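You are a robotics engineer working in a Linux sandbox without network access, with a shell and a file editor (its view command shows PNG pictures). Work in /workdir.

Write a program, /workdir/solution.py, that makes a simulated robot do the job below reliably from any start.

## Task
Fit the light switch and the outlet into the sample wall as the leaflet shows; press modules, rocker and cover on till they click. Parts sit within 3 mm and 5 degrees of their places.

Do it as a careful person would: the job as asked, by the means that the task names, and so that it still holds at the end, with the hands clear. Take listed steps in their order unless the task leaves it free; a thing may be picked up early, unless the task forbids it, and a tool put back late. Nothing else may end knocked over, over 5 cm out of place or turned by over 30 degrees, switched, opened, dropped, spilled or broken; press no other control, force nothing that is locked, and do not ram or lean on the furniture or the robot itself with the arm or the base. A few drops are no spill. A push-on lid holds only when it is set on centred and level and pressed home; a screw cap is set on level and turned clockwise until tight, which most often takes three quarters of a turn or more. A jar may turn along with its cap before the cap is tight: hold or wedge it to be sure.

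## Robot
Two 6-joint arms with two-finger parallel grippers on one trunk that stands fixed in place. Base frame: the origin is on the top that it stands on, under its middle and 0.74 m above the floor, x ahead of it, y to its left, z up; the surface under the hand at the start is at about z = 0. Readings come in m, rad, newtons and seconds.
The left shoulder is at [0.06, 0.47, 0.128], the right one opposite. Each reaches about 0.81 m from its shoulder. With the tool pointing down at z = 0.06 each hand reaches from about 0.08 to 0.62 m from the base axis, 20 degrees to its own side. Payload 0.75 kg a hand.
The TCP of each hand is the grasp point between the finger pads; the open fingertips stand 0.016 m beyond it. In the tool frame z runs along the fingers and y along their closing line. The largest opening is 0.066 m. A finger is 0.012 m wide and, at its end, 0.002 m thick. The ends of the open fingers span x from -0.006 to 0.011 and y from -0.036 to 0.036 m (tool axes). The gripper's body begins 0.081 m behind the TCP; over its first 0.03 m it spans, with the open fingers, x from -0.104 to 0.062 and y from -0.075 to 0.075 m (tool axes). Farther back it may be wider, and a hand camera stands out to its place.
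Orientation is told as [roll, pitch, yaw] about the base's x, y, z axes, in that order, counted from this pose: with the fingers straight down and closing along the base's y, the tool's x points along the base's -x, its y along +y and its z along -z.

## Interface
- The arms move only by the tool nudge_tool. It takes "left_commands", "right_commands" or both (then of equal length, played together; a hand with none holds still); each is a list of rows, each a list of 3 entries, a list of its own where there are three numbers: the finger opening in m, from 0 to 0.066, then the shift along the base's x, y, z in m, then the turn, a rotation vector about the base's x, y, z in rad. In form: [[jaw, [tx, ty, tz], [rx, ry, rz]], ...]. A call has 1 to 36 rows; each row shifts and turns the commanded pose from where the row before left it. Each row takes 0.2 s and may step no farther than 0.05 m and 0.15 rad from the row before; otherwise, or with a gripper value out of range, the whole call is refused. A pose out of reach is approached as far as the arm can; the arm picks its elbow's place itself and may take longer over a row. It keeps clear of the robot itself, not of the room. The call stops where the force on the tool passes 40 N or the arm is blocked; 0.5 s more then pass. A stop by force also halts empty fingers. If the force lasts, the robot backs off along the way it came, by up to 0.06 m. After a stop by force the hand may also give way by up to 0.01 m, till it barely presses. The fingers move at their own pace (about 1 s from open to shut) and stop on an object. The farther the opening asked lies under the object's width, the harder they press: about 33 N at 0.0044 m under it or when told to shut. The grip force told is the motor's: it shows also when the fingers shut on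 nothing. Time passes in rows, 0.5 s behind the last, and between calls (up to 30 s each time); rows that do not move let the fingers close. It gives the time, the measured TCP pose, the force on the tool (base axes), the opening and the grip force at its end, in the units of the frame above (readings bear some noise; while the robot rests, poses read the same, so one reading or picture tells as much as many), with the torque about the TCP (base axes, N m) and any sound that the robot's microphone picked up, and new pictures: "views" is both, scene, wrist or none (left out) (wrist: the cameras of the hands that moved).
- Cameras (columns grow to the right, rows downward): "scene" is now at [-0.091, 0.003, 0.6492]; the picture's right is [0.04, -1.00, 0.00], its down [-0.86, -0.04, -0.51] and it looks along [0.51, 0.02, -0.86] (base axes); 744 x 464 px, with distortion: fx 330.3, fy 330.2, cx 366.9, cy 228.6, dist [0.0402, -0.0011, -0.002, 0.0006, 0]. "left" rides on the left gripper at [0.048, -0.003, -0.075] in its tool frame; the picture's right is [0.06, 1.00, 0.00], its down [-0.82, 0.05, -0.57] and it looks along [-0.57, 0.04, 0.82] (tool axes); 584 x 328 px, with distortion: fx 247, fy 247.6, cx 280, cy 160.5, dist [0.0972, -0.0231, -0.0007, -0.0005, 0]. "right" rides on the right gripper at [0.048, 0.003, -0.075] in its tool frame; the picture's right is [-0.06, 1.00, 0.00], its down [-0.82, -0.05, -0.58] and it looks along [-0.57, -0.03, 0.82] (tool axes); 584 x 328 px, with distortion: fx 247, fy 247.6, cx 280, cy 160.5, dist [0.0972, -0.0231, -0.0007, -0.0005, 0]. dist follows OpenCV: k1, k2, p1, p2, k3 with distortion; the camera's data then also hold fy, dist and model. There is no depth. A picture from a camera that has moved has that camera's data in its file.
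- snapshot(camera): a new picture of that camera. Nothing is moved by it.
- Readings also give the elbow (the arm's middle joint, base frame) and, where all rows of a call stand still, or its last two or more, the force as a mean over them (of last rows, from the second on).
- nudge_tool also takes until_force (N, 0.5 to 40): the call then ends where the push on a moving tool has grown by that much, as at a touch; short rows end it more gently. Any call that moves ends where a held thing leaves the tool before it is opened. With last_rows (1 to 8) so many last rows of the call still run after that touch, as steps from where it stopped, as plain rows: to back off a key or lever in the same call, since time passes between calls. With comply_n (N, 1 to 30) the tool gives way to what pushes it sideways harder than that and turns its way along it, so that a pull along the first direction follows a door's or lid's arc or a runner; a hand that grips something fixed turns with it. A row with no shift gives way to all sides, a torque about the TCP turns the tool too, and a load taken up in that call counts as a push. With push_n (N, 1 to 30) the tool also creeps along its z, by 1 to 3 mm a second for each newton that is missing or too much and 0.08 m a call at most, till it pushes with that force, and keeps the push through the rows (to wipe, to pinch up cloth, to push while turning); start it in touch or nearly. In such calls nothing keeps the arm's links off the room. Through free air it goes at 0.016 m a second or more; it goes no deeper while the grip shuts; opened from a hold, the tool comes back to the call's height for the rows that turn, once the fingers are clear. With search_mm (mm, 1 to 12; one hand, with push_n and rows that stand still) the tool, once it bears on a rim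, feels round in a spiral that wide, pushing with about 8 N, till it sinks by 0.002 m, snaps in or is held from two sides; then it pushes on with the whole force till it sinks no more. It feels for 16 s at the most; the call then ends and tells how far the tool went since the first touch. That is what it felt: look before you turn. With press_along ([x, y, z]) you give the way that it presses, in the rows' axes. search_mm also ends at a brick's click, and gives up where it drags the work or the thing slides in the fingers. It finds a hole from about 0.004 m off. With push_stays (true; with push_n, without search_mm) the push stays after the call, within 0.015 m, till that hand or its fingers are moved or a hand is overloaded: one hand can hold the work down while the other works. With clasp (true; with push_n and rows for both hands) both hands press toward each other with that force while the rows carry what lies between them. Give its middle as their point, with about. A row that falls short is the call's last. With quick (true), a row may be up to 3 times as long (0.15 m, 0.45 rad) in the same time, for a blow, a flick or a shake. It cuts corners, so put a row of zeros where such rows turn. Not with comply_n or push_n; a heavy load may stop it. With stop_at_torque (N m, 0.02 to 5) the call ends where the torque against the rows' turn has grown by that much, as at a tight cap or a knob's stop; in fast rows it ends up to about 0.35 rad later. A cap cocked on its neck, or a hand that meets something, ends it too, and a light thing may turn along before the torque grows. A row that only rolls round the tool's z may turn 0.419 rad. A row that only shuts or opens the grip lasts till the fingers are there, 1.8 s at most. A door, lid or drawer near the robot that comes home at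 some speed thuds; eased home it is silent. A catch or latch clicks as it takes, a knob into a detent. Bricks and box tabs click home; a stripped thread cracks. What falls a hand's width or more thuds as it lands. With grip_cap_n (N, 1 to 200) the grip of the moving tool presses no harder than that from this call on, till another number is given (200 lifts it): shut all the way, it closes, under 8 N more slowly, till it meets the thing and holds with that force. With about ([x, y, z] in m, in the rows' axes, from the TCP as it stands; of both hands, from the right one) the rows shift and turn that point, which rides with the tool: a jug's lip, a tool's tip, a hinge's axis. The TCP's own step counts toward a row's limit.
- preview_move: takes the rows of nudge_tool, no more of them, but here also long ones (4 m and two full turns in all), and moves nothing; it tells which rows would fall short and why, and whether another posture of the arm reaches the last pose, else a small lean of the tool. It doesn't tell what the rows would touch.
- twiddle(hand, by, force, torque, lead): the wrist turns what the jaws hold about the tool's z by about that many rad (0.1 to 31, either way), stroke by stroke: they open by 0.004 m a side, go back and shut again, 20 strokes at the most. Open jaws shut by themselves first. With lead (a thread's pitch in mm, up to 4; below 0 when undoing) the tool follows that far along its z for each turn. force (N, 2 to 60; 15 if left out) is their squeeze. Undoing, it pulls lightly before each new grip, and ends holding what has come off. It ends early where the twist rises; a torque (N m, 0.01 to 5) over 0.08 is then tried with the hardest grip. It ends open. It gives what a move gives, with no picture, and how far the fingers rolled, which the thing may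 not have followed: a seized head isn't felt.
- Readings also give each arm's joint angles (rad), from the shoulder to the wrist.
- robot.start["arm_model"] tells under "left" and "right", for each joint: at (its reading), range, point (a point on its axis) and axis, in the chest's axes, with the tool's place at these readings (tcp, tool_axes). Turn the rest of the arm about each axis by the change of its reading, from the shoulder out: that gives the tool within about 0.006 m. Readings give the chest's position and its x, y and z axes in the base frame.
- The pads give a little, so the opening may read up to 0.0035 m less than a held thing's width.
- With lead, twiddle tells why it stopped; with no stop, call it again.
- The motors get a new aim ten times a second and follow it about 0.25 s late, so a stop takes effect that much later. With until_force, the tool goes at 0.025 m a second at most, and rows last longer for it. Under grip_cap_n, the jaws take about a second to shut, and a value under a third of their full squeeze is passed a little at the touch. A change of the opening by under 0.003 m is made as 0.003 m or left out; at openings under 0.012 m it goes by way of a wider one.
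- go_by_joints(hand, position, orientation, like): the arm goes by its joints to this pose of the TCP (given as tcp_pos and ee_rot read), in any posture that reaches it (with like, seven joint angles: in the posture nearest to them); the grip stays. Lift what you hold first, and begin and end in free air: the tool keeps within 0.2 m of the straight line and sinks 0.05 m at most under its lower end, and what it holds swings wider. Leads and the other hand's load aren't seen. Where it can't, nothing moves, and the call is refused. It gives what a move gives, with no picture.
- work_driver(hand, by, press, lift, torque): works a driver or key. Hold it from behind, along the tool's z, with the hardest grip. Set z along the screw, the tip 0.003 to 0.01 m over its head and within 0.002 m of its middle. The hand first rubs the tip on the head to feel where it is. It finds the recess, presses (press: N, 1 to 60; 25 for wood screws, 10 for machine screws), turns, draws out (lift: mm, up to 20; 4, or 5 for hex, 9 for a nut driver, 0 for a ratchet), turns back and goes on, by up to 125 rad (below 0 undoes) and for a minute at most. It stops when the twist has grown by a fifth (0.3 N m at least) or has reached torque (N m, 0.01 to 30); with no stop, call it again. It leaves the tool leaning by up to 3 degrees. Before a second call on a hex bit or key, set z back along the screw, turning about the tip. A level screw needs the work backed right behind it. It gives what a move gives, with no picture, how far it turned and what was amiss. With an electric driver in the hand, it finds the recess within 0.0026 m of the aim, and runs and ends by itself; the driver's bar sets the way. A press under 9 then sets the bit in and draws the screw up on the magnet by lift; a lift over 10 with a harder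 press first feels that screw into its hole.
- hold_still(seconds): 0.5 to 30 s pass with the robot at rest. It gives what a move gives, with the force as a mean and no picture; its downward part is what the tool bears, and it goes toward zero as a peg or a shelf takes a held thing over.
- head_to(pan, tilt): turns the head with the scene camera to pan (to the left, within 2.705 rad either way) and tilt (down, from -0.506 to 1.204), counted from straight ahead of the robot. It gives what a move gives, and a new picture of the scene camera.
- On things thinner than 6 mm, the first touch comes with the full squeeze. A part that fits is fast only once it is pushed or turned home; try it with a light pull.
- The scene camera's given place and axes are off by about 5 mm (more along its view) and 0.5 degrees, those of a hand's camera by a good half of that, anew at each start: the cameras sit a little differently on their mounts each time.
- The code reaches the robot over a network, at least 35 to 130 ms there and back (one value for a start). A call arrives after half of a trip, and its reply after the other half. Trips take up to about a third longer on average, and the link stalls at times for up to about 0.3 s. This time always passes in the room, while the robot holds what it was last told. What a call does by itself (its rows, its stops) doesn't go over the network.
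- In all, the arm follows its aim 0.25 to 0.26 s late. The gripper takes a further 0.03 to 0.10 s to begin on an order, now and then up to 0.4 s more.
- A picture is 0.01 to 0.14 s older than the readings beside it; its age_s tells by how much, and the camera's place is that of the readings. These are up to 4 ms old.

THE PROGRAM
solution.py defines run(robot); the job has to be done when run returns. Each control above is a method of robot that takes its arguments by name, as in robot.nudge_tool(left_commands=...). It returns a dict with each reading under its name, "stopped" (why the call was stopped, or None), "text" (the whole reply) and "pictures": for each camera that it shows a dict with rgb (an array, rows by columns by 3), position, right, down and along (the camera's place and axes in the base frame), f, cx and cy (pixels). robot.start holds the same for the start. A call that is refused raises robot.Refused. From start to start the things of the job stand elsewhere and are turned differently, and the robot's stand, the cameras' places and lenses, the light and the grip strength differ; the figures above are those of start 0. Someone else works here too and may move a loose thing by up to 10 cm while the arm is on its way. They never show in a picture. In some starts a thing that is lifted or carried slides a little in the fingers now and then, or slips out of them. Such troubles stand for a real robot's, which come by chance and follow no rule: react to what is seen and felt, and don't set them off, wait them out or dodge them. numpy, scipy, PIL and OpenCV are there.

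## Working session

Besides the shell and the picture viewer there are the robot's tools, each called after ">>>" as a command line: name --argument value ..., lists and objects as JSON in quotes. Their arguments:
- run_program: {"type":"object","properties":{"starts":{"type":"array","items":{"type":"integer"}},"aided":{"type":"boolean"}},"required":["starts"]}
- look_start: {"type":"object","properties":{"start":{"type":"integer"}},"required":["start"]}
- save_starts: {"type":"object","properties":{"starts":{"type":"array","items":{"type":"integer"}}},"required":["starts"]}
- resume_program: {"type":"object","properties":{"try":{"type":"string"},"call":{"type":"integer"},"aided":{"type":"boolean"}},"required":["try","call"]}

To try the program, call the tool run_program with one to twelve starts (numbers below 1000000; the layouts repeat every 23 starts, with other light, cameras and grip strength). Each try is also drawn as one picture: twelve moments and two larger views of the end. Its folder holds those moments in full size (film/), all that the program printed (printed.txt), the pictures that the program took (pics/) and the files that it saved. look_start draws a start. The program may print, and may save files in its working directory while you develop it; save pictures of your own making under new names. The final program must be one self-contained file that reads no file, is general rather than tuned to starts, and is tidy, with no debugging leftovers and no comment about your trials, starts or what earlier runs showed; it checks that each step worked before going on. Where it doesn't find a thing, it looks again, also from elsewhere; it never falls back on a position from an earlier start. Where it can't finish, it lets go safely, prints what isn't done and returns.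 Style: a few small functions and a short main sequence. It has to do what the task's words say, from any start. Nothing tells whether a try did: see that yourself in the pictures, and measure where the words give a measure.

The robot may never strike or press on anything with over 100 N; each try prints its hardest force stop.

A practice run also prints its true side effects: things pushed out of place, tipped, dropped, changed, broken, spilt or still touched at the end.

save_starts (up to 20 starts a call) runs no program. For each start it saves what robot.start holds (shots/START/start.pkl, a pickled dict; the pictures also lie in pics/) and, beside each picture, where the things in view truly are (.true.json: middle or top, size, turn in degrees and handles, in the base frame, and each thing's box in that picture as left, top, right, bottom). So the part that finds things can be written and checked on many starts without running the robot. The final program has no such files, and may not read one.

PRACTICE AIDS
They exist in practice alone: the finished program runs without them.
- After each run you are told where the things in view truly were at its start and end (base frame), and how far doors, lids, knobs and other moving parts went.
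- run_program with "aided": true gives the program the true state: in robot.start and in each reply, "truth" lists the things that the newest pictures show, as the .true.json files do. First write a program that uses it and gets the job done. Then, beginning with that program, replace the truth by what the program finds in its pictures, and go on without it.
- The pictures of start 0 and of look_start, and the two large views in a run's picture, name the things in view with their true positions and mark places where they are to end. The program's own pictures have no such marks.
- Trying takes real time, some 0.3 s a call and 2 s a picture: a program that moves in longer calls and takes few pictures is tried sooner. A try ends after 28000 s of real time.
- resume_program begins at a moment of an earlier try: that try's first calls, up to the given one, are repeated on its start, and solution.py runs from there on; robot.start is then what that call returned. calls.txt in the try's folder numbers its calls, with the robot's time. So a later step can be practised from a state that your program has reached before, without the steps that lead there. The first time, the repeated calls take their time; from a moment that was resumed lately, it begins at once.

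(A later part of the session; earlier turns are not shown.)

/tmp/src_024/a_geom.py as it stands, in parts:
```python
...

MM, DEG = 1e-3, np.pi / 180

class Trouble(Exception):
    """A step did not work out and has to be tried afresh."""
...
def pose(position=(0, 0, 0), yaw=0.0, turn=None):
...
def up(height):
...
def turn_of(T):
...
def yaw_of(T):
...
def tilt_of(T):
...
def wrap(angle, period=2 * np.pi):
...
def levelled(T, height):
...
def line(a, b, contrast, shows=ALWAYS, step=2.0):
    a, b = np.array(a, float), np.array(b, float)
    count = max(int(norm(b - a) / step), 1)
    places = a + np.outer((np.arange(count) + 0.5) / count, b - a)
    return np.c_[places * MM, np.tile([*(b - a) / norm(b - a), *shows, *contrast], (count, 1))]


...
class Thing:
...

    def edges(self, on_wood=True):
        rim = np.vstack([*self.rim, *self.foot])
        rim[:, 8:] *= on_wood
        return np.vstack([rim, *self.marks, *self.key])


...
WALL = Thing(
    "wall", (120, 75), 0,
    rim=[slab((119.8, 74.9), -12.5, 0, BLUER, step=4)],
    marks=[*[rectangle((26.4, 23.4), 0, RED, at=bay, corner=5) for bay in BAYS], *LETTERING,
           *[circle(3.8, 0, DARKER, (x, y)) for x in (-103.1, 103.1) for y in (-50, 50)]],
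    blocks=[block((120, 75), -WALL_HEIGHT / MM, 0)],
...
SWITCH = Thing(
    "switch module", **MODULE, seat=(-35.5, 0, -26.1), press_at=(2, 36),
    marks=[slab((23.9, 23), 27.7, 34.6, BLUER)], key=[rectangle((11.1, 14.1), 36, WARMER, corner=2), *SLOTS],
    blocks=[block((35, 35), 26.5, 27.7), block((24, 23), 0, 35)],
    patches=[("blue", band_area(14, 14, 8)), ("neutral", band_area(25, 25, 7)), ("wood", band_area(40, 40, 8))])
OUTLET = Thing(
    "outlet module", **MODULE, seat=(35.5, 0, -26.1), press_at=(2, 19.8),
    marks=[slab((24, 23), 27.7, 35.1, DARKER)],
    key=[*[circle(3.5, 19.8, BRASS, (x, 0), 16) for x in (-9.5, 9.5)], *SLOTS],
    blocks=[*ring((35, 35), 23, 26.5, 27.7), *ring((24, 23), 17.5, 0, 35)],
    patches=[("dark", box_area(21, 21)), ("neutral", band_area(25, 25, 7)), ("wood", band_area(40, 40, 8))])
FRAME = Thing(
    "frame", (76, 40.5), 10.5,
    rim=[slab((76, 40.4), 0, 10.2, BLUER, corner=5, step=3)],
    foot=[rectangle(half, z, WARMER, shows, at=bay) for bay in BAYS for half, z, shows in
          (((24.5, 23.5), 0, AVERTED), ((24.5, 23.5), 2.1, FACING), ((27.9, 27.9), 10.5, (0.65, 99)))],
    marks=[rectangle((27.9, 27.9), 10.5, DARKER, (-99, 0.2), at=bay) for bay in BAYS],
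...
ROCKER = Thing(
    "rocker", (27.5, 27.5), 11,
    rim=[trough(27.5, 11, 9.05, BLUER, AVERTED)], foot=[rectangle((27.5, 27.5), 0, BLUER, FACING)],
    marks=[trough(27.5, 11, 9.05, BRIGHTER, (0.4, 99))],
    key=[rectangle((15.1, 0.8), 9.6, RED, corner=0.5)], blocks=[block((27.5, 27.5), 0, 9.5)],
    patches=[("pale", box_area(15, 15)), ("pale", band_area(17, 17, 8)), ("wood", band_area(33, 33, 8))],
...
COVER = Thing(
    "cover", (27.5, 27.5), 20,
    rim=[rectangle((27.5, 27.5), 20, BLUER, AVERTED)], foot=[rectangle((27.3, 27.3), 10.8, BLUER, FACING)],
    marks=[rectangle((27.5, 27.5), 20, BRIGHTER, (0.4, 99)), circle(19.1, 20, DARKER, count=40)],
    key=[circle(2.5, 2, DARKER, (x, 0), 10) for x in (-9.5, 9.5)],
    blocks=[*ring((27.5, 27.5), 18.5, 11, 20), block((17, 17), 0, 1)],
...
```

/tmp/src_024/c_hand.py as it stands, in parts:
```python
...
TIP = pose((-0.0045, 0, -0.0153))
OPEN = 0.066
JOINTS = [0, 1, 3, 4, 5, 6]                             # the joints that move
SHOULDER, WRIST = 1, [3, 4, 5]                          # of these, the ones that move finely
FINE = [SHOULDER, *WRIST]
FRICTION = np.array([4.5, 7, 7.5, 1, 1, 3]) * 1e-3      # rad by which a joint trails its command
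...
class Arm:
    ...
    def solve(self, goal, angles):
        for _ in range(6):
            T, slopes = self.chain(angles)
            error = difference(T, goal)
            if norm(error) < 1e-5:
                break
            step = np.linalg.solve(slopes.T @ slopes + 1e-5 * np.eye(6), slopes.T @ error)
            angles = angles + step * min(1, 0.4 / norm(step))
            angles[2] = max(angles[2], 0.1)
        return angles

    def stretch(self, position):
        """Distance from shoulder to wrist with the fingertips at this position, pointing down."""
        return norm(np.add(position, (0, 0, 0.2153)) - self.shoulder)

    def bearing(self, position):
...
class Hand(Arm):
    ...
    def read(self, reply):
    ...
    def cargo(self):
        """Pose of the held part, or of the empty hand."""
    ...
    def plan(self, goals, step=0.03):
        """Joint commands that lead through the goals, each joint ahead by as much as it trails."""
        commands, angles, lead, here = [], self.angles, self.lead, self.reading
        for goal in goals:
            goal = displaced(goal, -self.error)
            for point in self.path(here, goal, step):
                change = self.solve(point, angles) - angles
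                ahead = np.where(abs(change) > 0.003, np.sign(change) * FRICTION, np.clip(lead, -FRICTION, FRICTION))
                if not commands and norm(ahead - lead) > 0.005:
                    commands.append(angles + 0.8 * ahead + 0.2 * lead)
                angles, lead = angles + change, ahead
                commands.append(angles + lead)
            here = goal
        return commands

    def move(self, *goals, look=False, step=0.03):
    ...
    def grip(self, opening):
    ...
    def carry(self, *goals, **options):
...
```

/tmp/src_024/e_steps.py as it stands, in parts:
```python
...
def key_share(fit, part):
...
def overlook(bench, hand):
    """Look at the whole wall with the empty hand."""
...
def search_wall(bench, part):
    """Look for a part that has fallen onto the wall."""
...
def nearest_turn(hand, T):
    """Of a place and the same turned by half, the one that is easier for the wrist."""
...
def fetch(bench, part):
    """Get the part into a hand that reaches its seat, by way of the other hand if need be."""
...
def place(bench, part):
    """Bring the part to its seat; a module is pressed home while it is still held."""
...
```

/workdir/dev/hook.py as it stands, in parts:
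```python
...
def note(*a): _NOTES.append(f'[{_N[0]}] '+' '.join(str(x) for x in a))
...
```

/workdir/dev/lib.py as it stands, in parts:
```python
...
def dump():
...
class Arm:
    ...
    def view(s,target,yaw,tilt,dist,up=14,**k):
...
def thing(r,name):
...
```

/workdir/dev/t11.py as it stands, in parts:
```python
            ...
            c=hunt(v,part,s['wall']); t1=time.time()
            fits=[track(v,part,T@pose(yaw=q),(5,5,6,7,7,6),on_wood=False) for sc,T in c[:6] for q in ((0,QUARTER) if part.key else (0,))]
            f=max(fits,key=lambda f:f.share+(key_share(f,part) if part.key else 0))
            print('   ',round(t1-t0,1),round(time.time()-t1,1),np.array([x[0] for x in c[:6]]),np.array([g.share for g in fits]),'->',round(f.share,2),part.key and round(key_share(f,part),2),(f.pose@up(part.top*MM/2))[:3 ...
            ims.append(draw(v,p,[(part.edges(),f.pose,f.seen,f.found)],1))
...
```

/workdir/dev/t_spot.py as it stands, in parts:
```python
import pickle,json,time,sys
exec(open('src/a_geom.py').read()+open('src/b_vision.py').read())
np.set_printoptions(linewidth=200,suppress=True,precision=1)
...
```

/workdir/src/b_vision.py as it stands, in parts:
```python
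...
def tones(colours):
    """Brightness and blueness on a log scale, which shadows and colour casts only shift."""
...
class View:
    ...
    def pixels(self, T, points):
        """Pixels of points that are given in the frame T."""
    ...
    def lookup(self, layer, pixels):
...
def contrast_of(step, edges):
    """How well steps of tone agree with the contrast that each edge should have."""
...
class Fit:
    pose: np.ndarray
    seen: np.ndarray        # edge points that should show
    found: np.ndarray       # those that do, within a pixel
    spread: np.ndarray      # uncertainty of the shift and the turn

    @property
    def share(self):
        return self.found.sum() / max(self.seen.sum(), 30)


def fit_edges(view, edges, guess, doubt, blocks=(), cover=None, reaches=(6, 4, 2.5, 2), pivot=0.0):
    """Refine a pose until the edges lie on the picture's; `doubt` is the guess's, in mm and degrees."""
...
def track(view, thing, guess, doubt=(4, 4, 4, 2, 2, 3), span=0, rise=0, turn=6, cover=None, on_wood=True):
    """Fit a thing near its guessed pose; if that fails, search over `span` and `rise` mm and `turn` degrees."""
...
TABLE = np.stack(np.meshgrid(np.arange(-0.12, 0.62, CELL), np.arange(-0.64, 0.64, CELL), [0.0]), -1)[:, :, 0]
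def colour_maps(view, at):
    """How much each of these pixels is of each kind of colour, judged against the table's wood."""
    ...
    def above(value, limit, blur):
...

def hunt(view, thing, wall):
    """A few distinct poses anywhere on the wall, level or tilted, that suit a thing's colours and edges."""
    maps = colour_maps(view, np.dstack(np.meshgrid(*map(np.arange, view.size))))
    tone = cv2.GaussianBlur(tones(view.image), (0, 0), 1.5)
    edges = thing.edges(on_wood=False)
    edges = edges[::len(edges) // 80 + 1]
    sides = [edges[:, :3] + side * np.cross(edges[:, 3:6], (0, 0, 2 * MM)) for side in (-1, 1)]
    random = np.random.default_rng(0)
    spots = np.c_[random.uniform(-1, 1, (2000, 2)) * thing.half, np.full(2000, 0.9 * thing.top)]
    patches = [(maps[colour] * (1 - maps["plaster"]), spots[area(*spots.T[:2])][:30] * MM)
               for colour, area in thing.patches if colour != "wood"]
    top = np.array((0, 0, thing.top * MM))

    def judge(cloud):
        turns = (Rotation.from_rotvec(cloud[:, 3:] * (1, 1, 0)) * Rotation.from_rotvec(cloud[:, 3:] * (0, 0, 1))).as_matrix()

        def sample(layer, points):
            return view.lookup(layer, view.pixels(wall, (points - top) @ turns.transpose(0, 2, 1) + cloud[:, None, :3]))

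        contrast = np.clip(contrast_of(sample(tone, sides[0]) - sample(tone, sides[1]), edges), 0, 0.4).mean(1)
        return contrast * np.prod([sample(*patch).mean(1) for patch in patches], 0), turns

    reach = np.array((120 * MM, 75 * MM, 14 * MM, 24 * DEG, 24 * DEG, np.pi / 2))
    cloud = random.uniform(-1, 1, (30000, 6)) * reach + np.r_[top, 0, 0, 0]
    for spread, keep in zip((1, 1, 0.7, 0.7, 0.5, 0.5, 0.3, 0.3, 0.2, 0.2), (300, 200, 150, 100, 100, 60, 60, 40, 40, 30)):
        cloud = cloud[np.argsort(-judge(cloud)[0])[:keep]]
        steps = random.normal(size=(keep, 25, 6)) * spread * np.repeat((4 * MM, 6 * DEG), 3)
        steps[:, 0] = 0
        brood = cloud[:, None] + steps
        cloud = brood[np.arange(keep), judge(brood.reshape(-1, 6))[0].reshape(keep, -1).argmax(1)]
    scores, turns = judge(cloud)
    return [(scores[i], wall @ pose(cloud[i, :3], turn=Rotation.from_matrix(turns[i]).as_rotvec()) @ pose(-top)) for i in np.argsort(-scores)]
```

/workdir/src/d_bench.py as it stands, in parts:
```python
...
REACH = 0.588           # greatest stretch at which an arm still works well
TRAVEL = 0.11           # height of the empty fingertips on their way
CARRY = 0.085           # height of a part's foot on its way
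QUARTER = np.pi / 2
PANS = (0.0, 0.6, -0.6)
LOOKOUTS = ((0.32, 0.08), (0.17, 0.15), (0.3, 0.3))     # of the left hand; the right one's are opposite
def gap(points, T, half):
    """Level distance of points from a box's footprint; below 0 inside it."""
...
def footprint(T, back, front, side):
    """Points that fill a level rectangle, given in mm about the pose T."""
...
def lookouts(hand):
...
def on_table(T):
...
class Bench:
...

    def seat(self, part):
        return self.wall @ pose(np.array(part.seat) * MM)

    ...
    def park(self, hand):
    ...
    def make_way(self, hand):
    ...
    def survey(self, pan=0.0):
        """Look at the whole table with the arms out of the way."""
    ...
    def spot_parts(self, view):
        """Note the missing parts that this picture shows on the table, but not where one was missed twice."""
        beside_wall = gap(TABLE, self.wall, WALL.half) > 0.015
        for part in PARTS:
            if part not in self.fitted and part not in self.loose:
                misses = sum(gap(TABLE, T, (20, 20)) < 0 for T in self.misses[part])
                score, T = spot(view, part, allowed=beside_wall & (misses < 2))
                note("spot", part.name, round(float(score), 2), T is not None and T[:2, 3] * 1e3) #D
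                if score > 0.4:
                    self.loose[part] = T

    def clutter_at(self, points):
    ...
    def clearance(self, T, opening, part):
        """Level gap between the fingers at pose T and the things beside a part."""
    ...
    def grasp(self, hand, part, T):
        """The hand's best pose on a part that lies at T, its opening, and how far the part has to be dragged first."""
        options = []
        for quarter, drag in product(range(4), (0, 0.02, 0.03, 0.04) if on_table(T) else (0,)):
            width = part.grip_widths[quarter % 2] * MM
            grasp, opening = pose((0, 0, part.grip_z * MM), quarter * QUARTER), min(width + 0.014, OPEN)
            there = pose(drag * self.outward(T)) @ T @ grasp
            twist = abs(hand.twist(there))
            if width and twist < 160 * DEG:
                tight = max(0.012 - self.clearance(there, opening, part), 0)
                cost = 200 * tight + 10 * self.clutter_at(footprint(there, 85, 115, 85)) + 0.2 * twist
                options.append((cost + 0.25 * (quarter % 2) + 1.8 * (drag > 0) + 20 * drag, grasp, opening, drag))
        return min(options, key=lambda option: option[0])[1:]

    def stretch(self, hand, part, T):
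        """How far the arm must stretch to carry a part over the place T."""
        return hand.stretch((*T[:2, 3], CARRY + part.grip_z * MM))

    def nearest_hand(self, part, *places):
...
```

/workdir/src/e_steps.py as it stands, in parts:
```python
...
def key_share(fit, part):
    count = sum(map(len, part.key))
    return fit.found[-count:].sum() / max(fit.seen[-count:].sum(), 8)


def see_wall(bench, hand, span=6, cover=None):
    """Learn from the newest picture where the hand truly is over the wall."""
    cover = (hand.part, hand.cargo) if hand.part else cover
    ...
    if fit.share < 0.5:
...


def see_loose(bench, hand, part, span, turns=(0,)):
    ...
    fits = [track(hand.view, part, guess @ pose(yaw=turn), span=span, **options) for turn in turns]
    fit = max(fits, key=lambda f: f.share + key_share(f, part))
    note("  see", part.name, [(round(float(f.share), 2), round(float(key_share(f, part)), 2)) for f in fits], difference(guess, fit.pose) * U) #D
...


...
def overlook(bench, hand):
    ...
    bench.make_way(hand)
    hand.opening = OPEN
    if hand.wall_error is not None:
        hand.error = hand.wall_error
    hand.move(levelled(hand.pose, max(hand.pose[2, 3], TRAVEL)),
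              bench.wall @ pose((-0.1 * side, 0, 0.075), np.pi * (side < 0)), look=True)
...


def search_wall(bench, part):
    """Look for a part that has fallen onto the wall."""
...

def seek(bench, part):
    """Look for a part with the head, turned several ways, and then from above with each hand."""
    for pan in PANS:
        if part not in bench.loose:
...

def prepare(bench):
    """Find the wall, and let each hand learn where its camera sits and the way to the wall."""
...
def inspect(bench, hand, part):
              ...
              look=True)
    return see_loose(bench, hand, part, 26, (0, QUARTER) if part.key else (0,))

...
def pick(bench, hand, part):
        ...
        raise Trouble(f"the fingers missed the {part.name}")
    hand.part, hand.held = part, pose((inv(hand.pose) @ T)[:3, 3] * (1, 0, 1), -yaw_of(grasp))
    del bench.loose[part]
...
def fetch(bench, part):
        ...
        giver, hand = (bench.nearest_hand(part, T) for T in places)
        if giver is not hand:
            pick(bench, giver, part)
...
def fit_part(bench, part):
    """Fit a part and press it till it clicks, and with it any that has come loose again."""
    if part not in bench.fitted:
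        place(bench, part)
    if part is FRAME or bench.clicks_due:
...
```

View /workdir/dev/a.png

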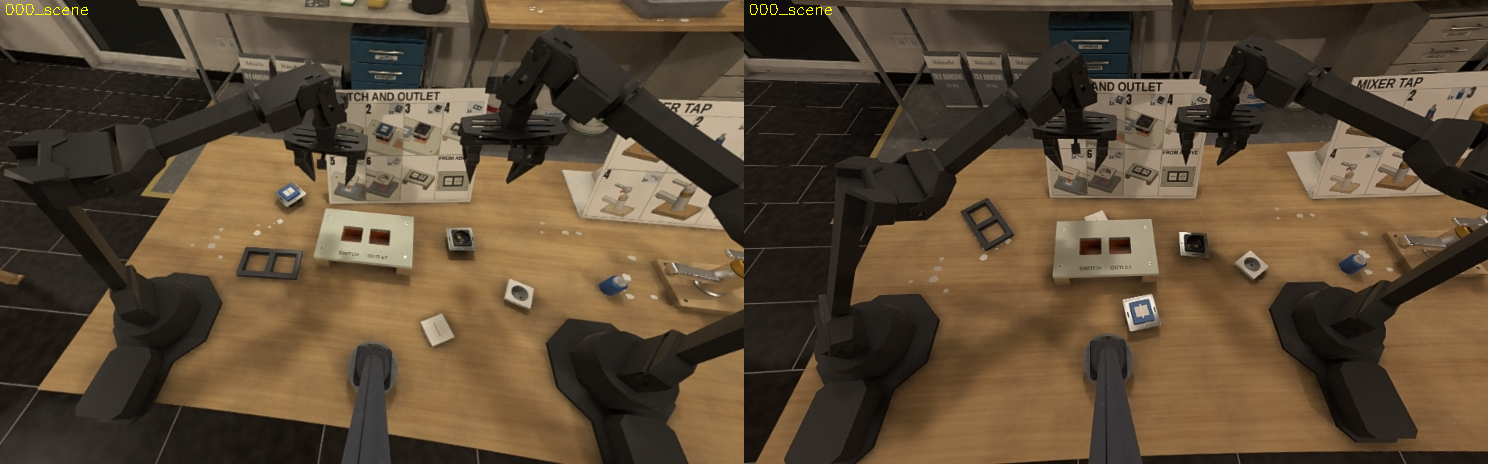

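```bash
cd /workdir && python3 - <<'EOF'
def sub(p,old,new,count=1):
    s=open(p).read(); assert s.count(old)>=1,(p,old); open(p,'w').write(s.replace(old,new))
# ---- vision: tidy hunt
p='src/b_vision.py'; s=open(p).read()
s=s[:s.index('def hunt')]+'''def hunt(view, thing, wall):
    """Poses anywhere on the wall, level or tilted, that suit a thing's colours and edges best."""
    random = np.random.default_rng(0)
    maps = colour_maps(view, np.dstack(np.meshgrid(*map(np.arange, view.size))))
    spots = np.c_[random.uniform(-1, 1, (2000, 2)) * thing.half, np.full(2000, 0.9 * thing.top)]
    patches = [(maps[colour] * (1 - maps["plaster"]), spots[area(*spots.T[:2])][:30] * MM)
               for colour, area in thing.patches if colour != "wood"]
    tone = cv2.GaussianBlur(tones(view.image), (0, 0), 1.5)
    edges = random.permutation(thing.edges(on_wood=False))[:80]
    inside, outside = (edges[:, :3] + np.cross(edges[:, 3:6], (0, 0, side * MM)) for side in (-2, 2))
    top = np.array((0, 0, thing.top * MM))

    def judge(cloud):
        """Scores of guesses; each is the place of the thing's top, its tilt and its yaw."""
        turns = Rotation.from_rotvec(cloud[:, 3:] * (1, 1, 0)) * Rotation.from_rotvec(cloud[:, 3:] * (0, 0, 1))

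        def sample(layer, points):
            return view.lookup(layer, view.pixels(wall, (points - top) @ turns.inv().as_matrix() + cloud[:, None, :3]))

        contrast = contrast_of(sample(tone, inside) - sample(tone, outside), edges)
        return np.clip(contrast, 0, 0.4).mean(1) * np.prod([sample(*patch).mean(1) for patch in patches], 0)

    reach = np.r_[np.multiply((*WALL.half, 14), MM), np.multiply((24, 24, 90), DEG)]
    cloud = random.uniform(-1, 1, (30000, 6)) * reach + (*top, 0, 0, 0)
    for keep, spread in zip(np.geomspace(300, 24, 10).astype(int), np.geomspace(1.1, 0.2, 10)):
        cloud = cloud[np.argsort(-judge(cloud))[:keep], None]
        cloud = np.hstack([cloud, cloud + random.normal(size=(keep, 24, 6)) * spread * np.repeat((4 * MM, 6 * DEG), 3)])
        cloud = cloud[np.arange(keep), judge(cloud.reshape(-1, 6)).reshape(keep, -1).argmax(1)]
    return [wall @ pose(guess[:3], turn=(*guess[3:5], 0)) @ pose(-top, guess[5]) for guess in cloud]
'''
open(p,'w').write(s)
# ---- arm
p='src/c_hand.py'
sub(p,'''OPEN = 0.066
''','''OPEN = 0.066
HAND_LENGTH = 0.2153                                    # from the fingertips to the wrist
LONGEST = 0.596                                         # from the shoulder to the wrist, with the elbow still bent
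''')
sub(p,'max(angles[2], 0.1)','max(angles[2], 0.3)')
sub(p,'''    def stretch(self, position):
        """Distance from shoulder to wrist with the fingertips at this position, pointing down."""
        return norm(np.add(position, (0, 0, 0.2153)) - self.shoulder)
''','''    def span(self, T):
        """From the shoulder to the wrist, with the hand at T."""
        return (T @ up(HAND_LENGTH))[:3, 3] - self.shoulder

    def within_reach(self, T):
        """The pose T, drawn toward the shoulder if the arm would have to straighten for it."""
        span = self.span(T)
        share = min(np.sqrt(LONGEST ** 2 - span[2] ** 2) / norm(span[:2]), 1)
        return pose((share - 1) * span * (1, 1, 0)) @ T
''')
sub(p,'change = self.solve(point, angles) - angles','change = self.solve(self.within_reach(point), angles) - angles')
# ---- bench
p='src/d_bench.py'
sub(p,'TRAVEL = 0.11 ','TRAVEL = 0.12 ')
sub(p,'''        beside_wall = gap(TABLE, self.wall, WALL.half) > 0.015
''','''        free = (gap(TABLE, self.wall, WALL.half) > 0.015) & (norm(TABLE, axis=-1) > 0.075)
        for hand in self.hands:
            free &= norm((TABLE - hand.shoulder)[..., :2], axis=-1) > 0.11
''')
sub(p,'allowed=beside_wall &','allowed=free &')
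sub(p,'''        for quarter, drag in product(range(4), (0, 0.02, 0.03, 0.04) if on_table(T) else (0,)):
            width = part.grip_widths[quarter % 2] * MM
            grasp, opening = pose((0, 0, part.grip_z * MM), quarter * QUARTER), min(width + 0.014, OPEN)
''','''        drags, leans = ((0, 0.02, 0.03, 0.04), (0,)) if on_table(T) else ((0,), (0, 10, -10, 20, -20))
        for quarter, drag, lean in product(range(4), drags, leans):
            width = part.grip_widths[quarter % 2] * MM
            grasp = pose((0, 0, part.grip_z * MM), quarter * QUARTER) @ pose(turn=(0, lean * DEG, 0))
            opening = min(width + 0.014, OPEN)
''')
sub(p,'''                tight = max(0.012 - self.clearance(there, opening, part), 0)
                cost = 200 * tight + 10 * self.clutter_at(footprint(there, 85, 115, 85)) + 0.2 * twist
                options.append((cost + 0.25 * (quarter % 2) + 1.8 * (drag > 0) + 20 * drag, grasp, opening, drag))
''','''                tight = max(0.012 - self.clearance(there, opening, part), 0)
                too_far = max(norm(hand.span(up(0.025) @ there)) - REACH, 0)
                cost = (200 * tight + 1000 * too_far + 10 * self.clutter_at(footprint(there, 85, 115, 85)) + 0.2 * twist
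                        + 0.25 * (quarter % 2) + 1.8 * (drag > 0) + 20 * drag + abs(lean))
                options.append((cost, grasp, opening, drag))
''')
sub(p,'''        return hand.stretch((*T[:2, 3], CARRY + part.grip_z * MM))
''','''        return norm(hand.span(up(CARRY - T[2, 3]) @ T @ up(part.grip_z * MM)))
''')
# ---- steps
p='src/e_steps.py'
sub(p,'''def see_wall(''','''def merit(fit, part):
    return fit.share + key_share(fit, part)


def see_wall(''')
sub(p,'''    count = sum(map(len, part.key))
    return fit.found[-count:].sum() / max(fit.seen[-count:].sum(), 8)
''','''    first = len(fit.found) - sum(map(len, part.key))
    return fit.found[first:].sum() / max(fit.seen[first:].sum(), 8)
''')
sub(p,'key=lambda f: f.share + key_share(f, part))','key=lambda f: merit(f, part))')
s=open(p).read()
old=s[s.index('def search_wall'):s.index('def prepare')]
new='''def search_wall(bench, hand, part):
    """Look for a part that may have fallen onto the wall, or into its seat."""
    overlook(bench, hand)
    fits = [track(hand.view, part, T @ pose(yaw=turn), (5, 5, 6, 7, 7, 6), on_wood=False)
            for T in hunt(hand.view, part, bench.wall) for turn in part.turns]
    fit = max(fits, key=lambda f: merit(f, part))
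    off = inv(bench.seat(part)) @ fit.pose
    note("  hunt", part.name, round(fit.share, 2), round(key_share(fit, part), 2), off[:3, 3] * 1e3, round(yaw_of(off) / DEG), round(tilt_of(off) / DEG)) #D
    if fit.share > 0.62 and norm(off[:3, 3]) < 6 * MM and abs(wrap(yaw_of(off), np.pi)) < 5 * DEG:
        bench.fitted.append(part)
        bench.worker = hand
    elif fit.share > 0.62:
        bench.loose[part] = fit.pose


def seek(bench, part):
    """Look for a part: on the wall if it was dropped, then with the head turned several ways, then from above."""
    for hand in bench.hands:
        if bench.is_missing(part) and part in bench.handled:
            search_wall(bench, hand, part)
    for pan in PANS:
        if bench.is_missing(part):
            bench.survey(pan)
    for hand in bench.hands:
        for lookout in lookouts(hand):
            if bench.is_missing(part):
                bench.make_way(hand)
                hand.move(lookout, look=True)
                bench.spot_parts(hand.view)
    if bench.is_missing(part):
        bench.misses[part].clear()
        raise Trouble(f"the {part.name} is not in sight")


'''
s=s.replace(old,new); open(p,'w').write(s)
sub(p,'''    hand.opening = OPEN
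    hand.move(levelled(hand.pose, max(hand.pose[2, 3], TRAVEL)), levelled(above,''','''    hand.opening = OPEN
    if not on_table(T):
        hand.error = hand.wall_error
    hand.move(levelled(hand.pose, max(hand.pose[2, 3], TRAVEL)), levelled(above,''')
sub(p,'26, (0, QUARTER) if part.key else (0,))','26, part.turns)')
sub(p,'* (1, 0, 1), -yaw_of(grasp))','* (1, 0, 1), turn=-turn_of(grasp))')
sub(p,'''    seek(bench, part)
    places =''','''    places =''')
sub(p,'if giver is not hand:','if giver is not hand or not on_table(places[0]):')
sub(p,'''    if part not in bench.fitted:
        place(bench, part)''','''    seek(bench, part)
    if part not in bench.fitted:
        place(bench, part)''')
sub('src/a_geom.py','''    def edges(self, on_wood=True):''','''    @property
    def turns(self):
        """The turns about its middle that leave its outline the same, but may be told apart."""
        return (0, QUARTER) if self.key else (0,)

    def edges(self, on_wood=True):''')
sub('src/a_geom.py','MM, DEG = 1e-3, np.pi / 180','MM, DEG, QUARTER = 1e-3, np.pi / 180, np.pi / 2')
sub('src/d_bench.py','QUARTER = np.pi / 2\n','')
sub('src/d_bench.py','''    def seat(self, part):''','''    def is_missing(self, part):
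        return part not in self.fitted and part not in self.loose

    def seat(self, part):''')
sub('src/d_bench.py','if part not in self.fitted and part not in self.loose:','if self.is_missing(part):')
EOF
cat > dev/exp8.py <<'EOF'
_place=place; _SAMPLES=[]; _rng=np.random.default_rng(); _seek=seek
_TN={'double frame':FRAME,'switch module':SWITCH,'outlet module':OUTLET,'switch rocker':ROCKER,'outlet cover':COVER}
_TODO={SWITCH:0,OUTLET:1,FRAME:4,ROCKER:4,COVER:4}
def fit_part(bench,part,_fit=fit_part):
    todo=bench.__dict__.setdefault('todo',dict(_TODO))
    while todo[part]:
        seek(bench,part)
        if part in bench.fitted: break
        hand=fetch(bench,part); todo[part]-=1
        near=todo[part]%2==0
        off=_rng.uniform(-1,1,3)*((10,10,6) if near else (45,45,30))
        goal=nearest_turn(hand,bench.seat(part)@pose((off[0]*MM,off[1]*MM,0),off[2]*DEG))
        hand.carry(levelled(hand.cargo,max(hand.cargo[2,3],CARRY))); hand.error=hand.wall_error
        hand.carry(levelled(goal,CARRY)); hand.part=None; hand.grip(OPEN)
        hand.move(levelled(hand.pose,TRAVEL+0.02))
        for h in bench.hands: bench.park(h)
        r=bench.robot.head_to(pan=0,tilt=1.1)
        t=[t for t in r['truth'] if _TN.get(t['name']) is part]
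        note('SAMPLE',part.name,off,t and {k:t[0][k] for k in ('centre','yaw','tilt')})
        s=dict(part=part.name,fitted=[p.name for p in bench.fitted],wall=bench.wall,scene=r['pictures']['scene'],truth=t and t[0],views=[]); _SAMPLES.append(s)
        for h in bench.hands:
            overlook(bench,h); s['views'].append((h.view.picture,h.view.pose.copy(),h.view.blind))
        s['n']=_N[0]; _pk.dump(_SAMPLES,open('samples.pkl','wb'))
    _fit(bench,part)
EOF
sed -i 's/for sc,T in c\[:6\] for q in ((0,QUARTER) if part.key else (0,))/for T in c for q in part.turns/; s/np.array(\[x\[0\] for x in c\[:6\]\]),np.array(\[g.share for g in fits\])/np.sort([g.share for g in fits])[::-4][:6]/' dev/t11.py; dev/build.sh dev/exp8.py; cd dev; python3 t11.py 024_start4 024_start8
```

```text
024_start4 switch module ([0.299, -0.016, 0.068], 102.0, 18)
    1.5 1.6 [0.87 0.86 0.86 0.86 0.86 0.86] -> 0.87 0.95 [296.54 -14.77  68.19] -79 18
    1.5 1.5 [0.85 0.85 0.85 0.85 0.85 0.85] -> 0.85 0.94 [296.22 -13.59  68.25] -79 19
024_start4 switch module ([0.317, -0.021, 0.07], 106.0, 0)
    1.5 1.5 [0.81 0.8  0.8  0.79 0.52 0.52] -> 0.81 0.98 [314.93 -17.25  69.17] -75 1
    1.5 1.6 [0.81 0.81 0.8  0.75 0.75 0.75] -> 0.81 1.0 [314.84 -19.34  71.43] -74 1
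024_start4 outlet module ([0.3, -0.084, 0.06], -90.0, 22)
    1.4 1.5 [0.52 0.4  0.36 0.34 0.34 0.33] -> 0.39 0.24 [293.35 -65.88  50.04] -68 28
    1.3 1.5 [0.62 0.48 0.43 0.42 0.41 0.4 ] -> 0.62 0.65 [297.18 -82.38  60.43] -90 26
024_start8 switch module ([0.263, 0.05, 0.07], -47.0, 0)
    1.3 1.5 [0.89 0.89 0.89 0.88 0.88 0.88] -> 0.89 0.97 [263.61  62.34  71.61] -47 1
    1.4 1.2 [0.93 0.92 0.92 0.91 0.9  0.89] -> 0.91 0.98 [263.25  63.56  70.95] -47 1
024_start8 switch module ([0.302, 0.089, 0.067], -90.0, 22)
    1.4 1.4 [0.87 0.87 0.87 0.87 0.87 0.64] -> 0.87 0.94 [302.49  99.58  67.12] -92 23
    1.3 1.3 [0.82 0.59 0.47 0.45 0.44 0.44] -> 0.82 0.95 [302.14 100.96  68.17] -92 24
024_start8 outlet module ([0.3, 0.013, 0.059], -90.0, 24)
    1.2 1.5 [0.8  0.56 0.55 0.53 0.51 0.48] -> 0.8 1.0 [301.06  24.59  59.63] -90 25
    1.3 1.3 [0.94 0.94 0.94 0.76 0.73 0.71] -> 0.94 1.0 [299.99  25.55  59.59] -91 26
```

>>> run_program --starts '[4,8]' --aided true

```text
start 4: the program ran to its end; ended at 1124 s after 591 calls; force stops 0; side effects: none; picture: runs/025_start4/film.png
truly, at the start (base frame, m): double frame middle [0.158, 0.16, 0.005], turned 109.0 degrees; switch module middle [0.338, 0.197, 0.018], turned 73.0 degrees; outlet module middle [0.273, -0.273, 0.018], turned -98.0 degrees; switch rocker middle [0.094, -0.193, 0.005], turned 151.0 degrees; outlet cover middle [0.277, -0.426, 0.01], turned 149.0 degrees; switch and outlet leaflet middle [0.544, -0.102, 0.133], turned -97.0 degrees; new cartridge middle [0.25, -0.64, 0.032], turned -90.0 degrees
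truly, at the end (base frame, m): double frame middle [0.3, -0.05, 0.059], turned -90.0 degrees; outlet module middle [0.3, -0.086, 0.044], turned -91.0 degrees; switch rocker middle [0.3, -0.014, 0.062], turned 90.0 degrees; outlet cover middle [0.3, -0.085, 0.057], turned -91.0 degrees; new cartridge middle [0.25, -0.64, 0.032], turned -90.0 degrees; switch and outlet leaflet middle [0.544, -0.102, 0.133], turned -97.0 degrees
Trouble: the wall is not seen from the hand
Trouble: the wall is not seen from the hand
Trouble: the cover is not in its seat
All parts are fitted and home.

start 8: the program ran to its end; ended at 909 s after 466 calls; force stops 0; side effects: none; picture: runs/025_start8/film.png
truly, at the start (base frame, m): double frame middle [0.216, 0.288, 0.005], turned 93.0 degrees; switch module middle [0.434, 0.293, 0.018], turned 51.0 degrees; outlet module middle [0.335, -0.198, 0.018], turned -173.0 degrees; switch rocker middle [0.099, -0.134, 0.005], turned 28.0 degrees; outlet cover middle [0.204, -0.326, 0.01], turned -110.0 degrees; switch and outlet leaflet middle [0.553, -0.02, 0.133], turned -82.0 degrees
truly, at the end (base frame, m): double frame middle [0.3, 0.05, 0.059], turned 90.0 degrees; switch rocker middle [0.3, 0.085, 0.062], turned 90.0 degrees; outlet cover middle [0.3, 0.014, 0.057], turned -90.0 degrees; new cartridge middle [0.25, -0.54, 0.032], turned -90.0 degrees
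Trouble: the wall is not seen from the hand
Trouble: the wall is not seen from the hand
Trouble: the wall is not seen from the hand
Trouble: the wall is not seen from the hand
Trouble: the wall is not seen from the hand
All parts are fitted and home.
```

```bash
cd /workdir && for s in 4 8; do echo == $s; grep -h "SAMPLE\|hunt\|Trouble\|CAUGHT\|DROPPED\|!!\|FITTED\|check\|fetch\|width" runs/025_start$s/notes.txt | sed "s/np.float64//g; s/'centre': //; s/module //" | cut -c1-125 | awk 'p||/SAMPLE/{p=1;print}'; done
```

```text
== 4
[15] SAMPLE outlet [-2.22 -8.15 -3.13] {[0.301, -0.085, 0.068], 'yaw': -82.0, 'tilt': 23}
[18]   hunt outlet 0.93 0.89 [ 2.59  6.28 25.92] 10 23
[18] fetch outlet right [0.51 0.5 ] 126.0
[21]   width 0.0451 0.046 [-0.99 -0.85  0.75 -0.28 -0.45  0.04]
[24]   !! right snap None 181.2
[24] FITTED outlet False [1, 1]
[24] fetch frame left [0.37 0.6 ] 137.6
[27]   width 0.0138 0.015 [ 0.2  -0.49  0.56 -0.06 -0.21  0.23]
[31]   width 0.0138 0.015 [-0.32  0.68  0.24  0.09  0.03 -0.03]
[32] SAMPLE frame [-23.62 -13.26  28.58] {[0.277, -0.021, 0.067], 'yaw': -62.0, 'tilt': 11}
[34] Trouble: the wall is not seen from the hand
[35] Trouble: the wall is not seen from the hand
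[36]   hunt frame 0.89 0.0 [-29.02 -21.78   7.96] 28 11
[36] fetch frame right [0.51 0.52] 265.0
[39]   width 0.0138 0.015 [-1.04 -0.38 -1.49 -0.19  0.15  0.12]
[40] SAMPLE frame [7.23 0.54 3.7 ] {[0.303, -0.058, 0.067], 'yaw': -87.0, 'tilt': 0}
[43]   hunt frame 0.91 0.0 [8.03 3.16 8.24] 3 0
[43] fetch frame right [0.51 0.52] 323.9
[46]   width 0.0138 0.015 [ 1.3  -1.46 -1.68  0.   -0.19 -0.  ]
[47] SAMPLE frame [-16.21  18.03  24.56] {[0.316, -0.034, 0.067], 'yaw': -65.0, 'tilt': 0}
[50]   hunt frame 0.87 0.0 [-15.65  16.37   8.33] 25 0
[50] fetch frame right [0.54 0.52] 380.2
[53]   width 0.0139 0.015 [ 0.42  0.72  1.83  0.2  -0.22 -0.08]
[54] SAMPLE frame [ 4.78  9.55 -4.49] {[0.312, -0.055, 0.067], 'yaw': -94.0, 'tilt': 0}
[57]   hunt frame 0.84 0.0 [ 4.64 12.02  8.12] -4 0
[57] fetch frame right [0.52 0.52] 432.3
[60]   width 0.0138 0.015 [ 0.8   0.95  2.39  0.18 -0.54  0.16]
[64]   check frame 0.96 [ 0.05 -0.12  0.05  0.02 -0.2  -0.34] [0.09 0.05 0.09 0.19 0.16 0.07]
[64] FITTED frame False [1, 1]
[64] fetch rocker right [0.33 0.54] 489.4
[67]   width 0.0541 0.055 [0.05 1.01 0.61 0.33 0.55 0.34]
[68] SAMPLE rocker [-14.07 -11.55  -4.93] {[0.288, 0.001, 0.07], 'yaw': 85.0, 'tilt': 0}
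[71]   hunt rocker 1.0 1.0 [-14.71 -12.16   7.78] -5 0
[71] fetch rocker right [0.55 0.54] 534.1
[74]   width 0.0539 0.055 [-0.06 -1.26 -1.95 -0.3  -0.01  0.04]
[75] SAMPLE rocker [ 1.12  2.21 -0.73] {[0.303, -0.019, 0.07], 'yaw': 89.0, 'tilt': 0}
[78]   hunt rocker 1.0 1.0 [4.48 2.7  8.31] -1 0
[78] fetch rocker right [0.54 0.54] 591.5
[81]   width 0.0541 0.055 [-1.37  0.03  0.99  0.19  0.04  0.14]
[82] SAMPLE rocker [ 31.25 -37.68  -8.26] {[0.267, -0.046, 0.07], 'yaw': 82.0, 'tilt': 0}
[85]   hunt rocker 0.99 1.0 [ 32.55 -33.28   8.02] -8 0
[85] fetch rocker right [0.5  0.54] 645.9
[88]   width 0.0541 0.055 [ 1.32  0.93  2.15  0.45 -0.33 -0.12]
[89] SAMPLE rocker [-9.13 -8.82 -4.4 ] {[0.296, -0.006, 0.07], 'yaw': 85.0, 'tilt': 0}
[92]   hunt rocker 1.0 1.0 [-8.38 -4.42  8.28] -4 0
[92] fetch rocker right [0.55 0.54] 696.9
[95]   width 0.0541 0.055 [ 0.27  0.5   0.38  0.3  -0.3   0.15]
[98] CAUGHT rocker [-0.51 -0.58 -7.31  3.03 -3.47  0.17]
[100]   check rocker 1.0 [-0.25 -0.39  2.7   0.64 -0.31 -0.22] [0.35 0.07 0.27 0.69 0.96 0.22]
[101]   !! right snap None 801.2
[101] FITTED rocker False [1, 2]
[101] fetch cover right [0.29 0.49] 803.6
[104]   width 0.0541 0.055 [ 0.14 -0.16  0.64 -0.11  0.04  0.18]
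[105] SAMPLE cover [-28.   -32.68 -22.31] {[0.268, -0.067, 0.075], 'yaw': -113.0, 'tilt': 0}
[108]   hunt cover 0.97 1.0 [-18.53 -32.31  17.65] -23 1
[108] fetch cover right [0.49 0.49] 853.4
[111]   width 0.0541 0.055 [ 0.14 -0.64 -1.22 -0.11  0.13 -0.22]
[112] SAMPLE cover [ 3.51 -1.79  1.01] {[0.3, -0.085, 0.061], 'yaw': -90.0, 'tilt': 6}
[115]   hunt cover 0.86 1.0 [2.08 0.22 3.3 ] 0 6
[117]   check cover 0.98 [-0.03 -1.02  4.41 -5.9  -0.43 -0.23] [0.14 0.08 0.23 0.5  0.37 0.25]
[118]   check cover 1.0 [-0.02 -0.9   4.25 -5.56 -0.47 -0.18] [0.16 0.09 0.29 0.56 0.45 0.26]
[118] Trouble: the cover is not in its seat
[118] fetch cover right [0.51 0.49] 930.6
[121]   width 0.0541 0.055 [ 0.38 -0.89 -1.61 -0.23  0.25 -0.21]
[122] SAMPLE cover [34.53 -3.15  8.86] {[0.301, -0.121, 0.075], 'yaw': -82.0, 'tilt': 0}
[125]   hunt cover 0.98 1.0 [38.74  0.54 16.82] 8 1
[125] fetch cover right [0.46 0.49] 976.2
[128]   width 0.0541 0.055 [-0.19 -0.71  0.46 -0.49  0.52  0.49]
[129] SAMPLE cover [ 3.02 -7.65 -2.16] {[0.298, -0.085, 0.068], 'yaw': -94.0, 'tilt': 13}
[132]   hunt cover 0.98 1.0 [ 1.02 -3.74 11.35] -4 13
[132] fetch cover right [0.52 0.49] 1028.8
[135]   width 0.0546 0.055 [-1.59  0.83 -0.19  0.21  0.29  0.25]
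[138] CAUGHT cover [ 0.05 -1.41 -8.39  1.39  0.01 -0.41]
[141]   check cover 1.0 [-0.03  0.13  1.35 -0.23 -0.09 -0.3 ] [0.14 0.08 0.27 0.55 0.46 0.26]
[142]   !! right snap None 1117.2
[142] FITTED cover False [1, 3]
== 8
[15] SAMPLE outlet [-3.95  0.02 -5.79] {[0.301, 0.015, 0.061], 'yaw': 0.0, 'tilt': 27}
[18]   hunt outlet 0.77 0.61 [ 0.25  8.99 18.08] 90 27
[18] fetch outlet left [0.5  0.54] 129.7
[21]   width 0.0452 0.046 [ 0.47 -0.53  0.83 -0.05 -0.15  0.13]
[24]   !! left snap None 187.9
[24] FITTED outlet False [2, 0]
[24] fetch frame left [0.29 0.51] 192.0
[27]   width 0.014 0.015 [ 0.99 -0.35  1.14 -0.21 -0.41  0.  ]
[28] SAMPLE frame [  5.72 -35.57 -27.89] {[0.256, 0.047, 0.063], 'yaw': 60.0, 'tilt': 11}
[31]   hunt frame 0.88 0.0 [  2.42 -43.17   4.63] -30 11
[31] fetch frame left [0.47 0.51] 240.4
[34]   width 0.0139 0.015 [-0.98  0.35  1.19  0.45 -0.1   0.31]
[35] SAMPLE frame [1.83 0.01 2.14] {[0.303, 0.049, 0.067], 'yaw': 90.0, 'tilt': 0}
[38]   hunt frame 0.9 0.0 [1.01 2.58 8.01] 0 0
[38] fetch frame left [0.51 0.51] 290.1
[41]   width 0.0139 0.015 [-0.04  0.7   0.64  0.01 -0.03  0.15]
[42] SAMPLE frame [39.97 -0.79 21.26] {[0.301, 0.003, 0.067], 'yaw': 109.0, 'tilt': 0}
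[45]   hunt frame 0.89 0.0 [47.86  0.34  7.15] 19 0
[45] fetch frame left [0.54 0.51] 342.4
[48]   width 0.014 0.015 [ 0.07  0.27 -0.04  0.07  0.03 -0.1 ]
[49] SAMPLE frame [-7.49  5.7   2.8 ] {[0.296, 0.059, 0.067], 'yaw': 98.0, 'tilt': 0}
[50] Trouble: the wall is not seen from the hand
[51] Trouble: the wall is not seen from the hand
[52] Trouble: the wall is not seen from the hand
[53] Trouble: the wall is not seen from the hand
[54] Trouble: the wall is not seen from the hand
[55]   hunt frame 0.87 0.0 [-8.74 -4.52  8.1 ] 8 0
[55] fetch frame left [0.5  0.51] 383.7
[58]   width 0.014 0.015 [-0.73 -0.45  0.    0.03  0.12 -0.38]
[62]   check frame 1.0 [-0.35 -0.14  0.2   0.03 -0.31  0.21] [0.06 0.05 0.1  0.2  0.13 0.07]
[62] FITTED frame False [2, 0]
[62] fetch rocker left [0.62 0.48] 428.4
[65]   width 0.0544 0.055 [-0.64  0.54 -0.63  0.    0.11  0.01]
[69]   width 0.0544 0.055 [ 0.18  0.04  0.74 -0.3  -0.3  -0.17]
[70] SAMPLE rocker [  8.29  19.33 -18.61] {[0.32, 0.075, 0.07], 'yaw': 72.0, 'tilt': 0}
[73]   hunt rocker 0.94 1.0 [11.27 20.01  7.94] -18 1
[73] fetch rocker left [0.5  0.48] 515.6
[76]   width 0.0538 0.055 [ 0.69  2.35 -2.76  0.58  0.18 -0.05]
[77] SAMPLE rocker [-1.56  6.42  0.17] {[0.306, 0.087, 0.07], 'yaw': 90.0, 'tilt': 0}
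[80]   hunt rocker 1.0 1.0 [-1.5   6.3   9.09] 0 0
[80] fetch rocker left [0.48 0.48] 565.5
[83]   width 0.0544 0.055 [ 0.61 -0.44  0.32 -0.27  0.1   0.04]
[84] SAMPLE rocker [-38.67  -4.53  25.5 ] {[0.296, 0.132, 0.068], 'yaw': 115.0, 'tilt': 18}
[87]   hunt rocker 0.98 1.0 [-45.05  -3.38   6.85] 24 19
[87] fetch rocker left [0.39 0.48] 612.3
[90]   width 0.0544 0.055 [-0.21 -0.43  0.77 -0.08  0.02 -0.29]
[91] SAMPLE rocker [-2.16  1.61  2.8 ] {[0.3, 0.086, 0.064], 'yaw': 90.0, 'tilt': 0}
[94]   hunt rocker 0.85 1.0 [-0.2   0.08  2.96] 0 0
[95]   check rocker 1.0 [ 0.13  0.11  2.45 -0.16 -0.08  0.19] [0.3  0.07 0.28 0.74 0.91 0.22]
[96]   !! left snap None 677.5
[96] FITTED rocker False [3, 0]
[96] fetch cover right [0.28 0.58] 656.2
[99]   width 0.0544 0.055 [ 0.91  0.48 -0.19  0.09  0.21 -0.16]
[100] SAMPLE cover [-24.31  39.81 -14.59] {[0.337, 0.03, 0.075], 'yaw': -104.0, 'tilt': 0}
[103]   hunt cover 0.96 1.0 [-14.36  37.43  17.71] -13 1
[103] fetch cover left [0.54 0.54] 730.1
[106]   width 0.0544 0.055 [ 0.96  0.4   1.32  0.09 -0.17 -0.1 ]
[107] SAMPLE cover [ 9.89 -0.42  3.83] {[0.301, 0.005, 0.07], 'yaw': -85.0, 'tilt': 16}
[110]   hunt cover 0.99 0.91 [10.93  0.3  14.66] 4 15
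[110] fetch cover left [0.5  0.54] 781.5
[113]   width 0.0544 0.055 [-0.3   1.32  0.43  0.13  0.24  0.12]
[114] SAMPLE cover [-39.94 -33.7   -6.  ] {[0.23, 0.038, 0.062], 'yaw': -122.0, 'tilt': 3}
[117]   hunt cover 0.99 1.0 [-21.35 -70.48   3.45] 147 2
[117] fetch cover left [0.49 0.54] 832.1
[120]   width 0.0544 0.055 [ 0.3   0.1  -0.4   0.23 -0.18 -0.18]
[121] SAMPLE cover [-5.49 -0.8  -2.22] {[0.3, 0.015, 0.058], 'yaw': -90.0, 'tilt': 0}
[124]   hunt cover 0.86 1.0 [-1.01 -0.19  2.12] 0 0
[125]   check cover 1.0 [-0.26  0.11  1.31 -0.11  0.04  0.35] [0.11 0.07 0.24 0.55 0.46 0.22]
[126]   !! left snap None 902.2
[126] FITTED cover False [4, 0]
```

```bash
cd /workdir && grep -h "^\[\(29\|30\|31\|36\|37\|43\|44\|49\|5[0-5]\)\]   wall" runs/025_start8/notes.txt | cut -c1-150; echo; grep -h "^\[\(3[3-6]\|4[1-3]\|4[89]\|5[05-7]\)\]   wall" runs/025_start4/notes.txt | cut -c1-150; SC=1.5 python3 dev/show.py 025_start8 50 55 && cp dev/a.png dev/b.png && SC=1.5 python3 dev/show.py 025_start4 34 33 && python3 -c "
import cv2,numpy as np
cv2.imwrite('dev/a.png',np.vstack([cv2.imread('dev/a.png'),cv2.imread('dev/b.png')]))"
```

```text
[29]   wall 0.57 808 [-0.23 -1.02 -0.11 -0.16 -0.04 -0.09] [0.11 0.06 0.14 0.14 0.08 0.05]
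[30]   wall 0.55 803 [-0.44 -0.13 -0.06 -0.13 -0.02  0.09] [0.12 0.06 0.14 0.13 0.07 0.05]
[31]   wall 0.58 808 [-0.18 -0.11 -0.07 -0.03  0.   -0.05] [0.11 0.06 0.14 0.14 0.07 0.05]
[36]   wall 0.53 824 [ 0.28  0.05 -0.08 -0.02  0.07  0.11] [0.1  0.07 0.13 0.13 0.07 0.05]
[37]   wall 0.51 822 [ 0.57  0.53 -0.15 -0.18 -0.18  0.  ] [0.16 0.07 0.17 0.15 0.09 0.06]
[43]   wall 0.53 805 [ 0.13 -0.1   0.32  0.11  0.07  0.05] [0.12 0.06 0.15 0.15 0.1  0.06]
[44]   wall 0.52 798 [-0.14 -0.26  0.36  0.18  0.14 -0.07] [0.14 0.08 0.16 0.14 0.08 0.06]
[50]   wall 0.5 805 [ 0.27  0.12 -0.32 -0.02 -0.09 -0.03] [0.11 0.07 0.14 0.13 0.07 0.05]
[51]   wall 0.48 806 [ 0.22  0.22 -0.34  0.02 -0.01  0.03] [0.11 0.07 0.14 0.14 0.07 0.05]
[52]   wall 0.49 805 [ 0.22 -0.01 -0.17 -0.02 -0.07 -0.06] [0.12 0.08 0.15 0.14 0.07 0.05]
[53]   wall 0.49 806 [ 0.06  0.03 -0.12 -0.01 -0.05 -0.09] [0.11 0.07 0.14 0.14 0.07 0.05]
[54]   wall 0.48 806 [ 0.01  0.17 -0.26  0.07  0.02 -0.08] [0.12 0.07 0.14 0.13 0.07 0.05]
[55]   wall 0.5 805 [ 0.21 -0.08 -0.1  -0.06 -0.08 -0.  ] [0.12 0.07 0.15 0.14 0.07 0.05]

[33]   wall 0.51 806 [ 0.    0.27 -0.33 -0.01 -0.03  0.02] [0.11 0.07 0.15 0.13 0.08 0.05]
[34]   wall 0.46 810 [ 0.81 -1.54 -1.11 -0.36  0.01  0.07] [0.13 0.08 0.14 0.15 0.07 0.06]
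[35]   wall 0.5 806 [-0.32 -0.18  0.1   0.04  0.   -0.09] [0.12 0.07 0.16 0.13 0.08 0.05]
[36]   wall 0.51 826 [-0.14 -0.18 -0.14 -0.04 -0.03  0.03] [0.1  0.07 0.13 0.13 0.07 0.05]
[41]   wall 0.57 808 [-0.09  0.03 -0.12 -0.03  0.   -0.13] [0.09 0.07 0.12 0.13 0.07 0.05]
[42]   wall 0.52 809 [ 1.29 -1.86 -1.18 -0.4  -0.07  0.03] [0.13 0.08 0.14 0.14 0.07 0.05]
[43]   wall 0.55 807 [ 0.13  0.03  0.13 -0.    0.09  0.09] [0.1  0.07 0.12 0.13 0.07 0.05]
[48]   wall 0.58 808 [ 0.02 -0.29  0.05 -0.   -0.09 -0.02] [0.13 0.06 0.15 0.12 0.07 0.05]
[49]   wall 0.54 811 [-0.35  0.05  0.13  0.12  0.06  0.11] [0.11 0.07 0.13 0.12 0.07 0.05]
[50]   wall 0.59 808 [ 0.14  0.3  -0.24  0.07  0.06  0.04] [0.12 0.06 0.14 0.12 0.07 0.05]
[55]   wall 0.62 807 [-0.3  -0.03  0.09  0.   -0.03 -0.1 ] [0.12 0.06 0.13 0.12 0.07 0.05]
[56]   wall 0.61 806 [ 0.14 -0.17 -0.18 -0.03  0.14  0.05] [0.09 0.07 0.12 0.13 0.07 0.05]
[57]   wall 0.61 806 [-0.11 -0.32  0.3  -0.04 -0.02 -0.04] [0.12 0.06 0.13 0.12 0.07 0.05]
```

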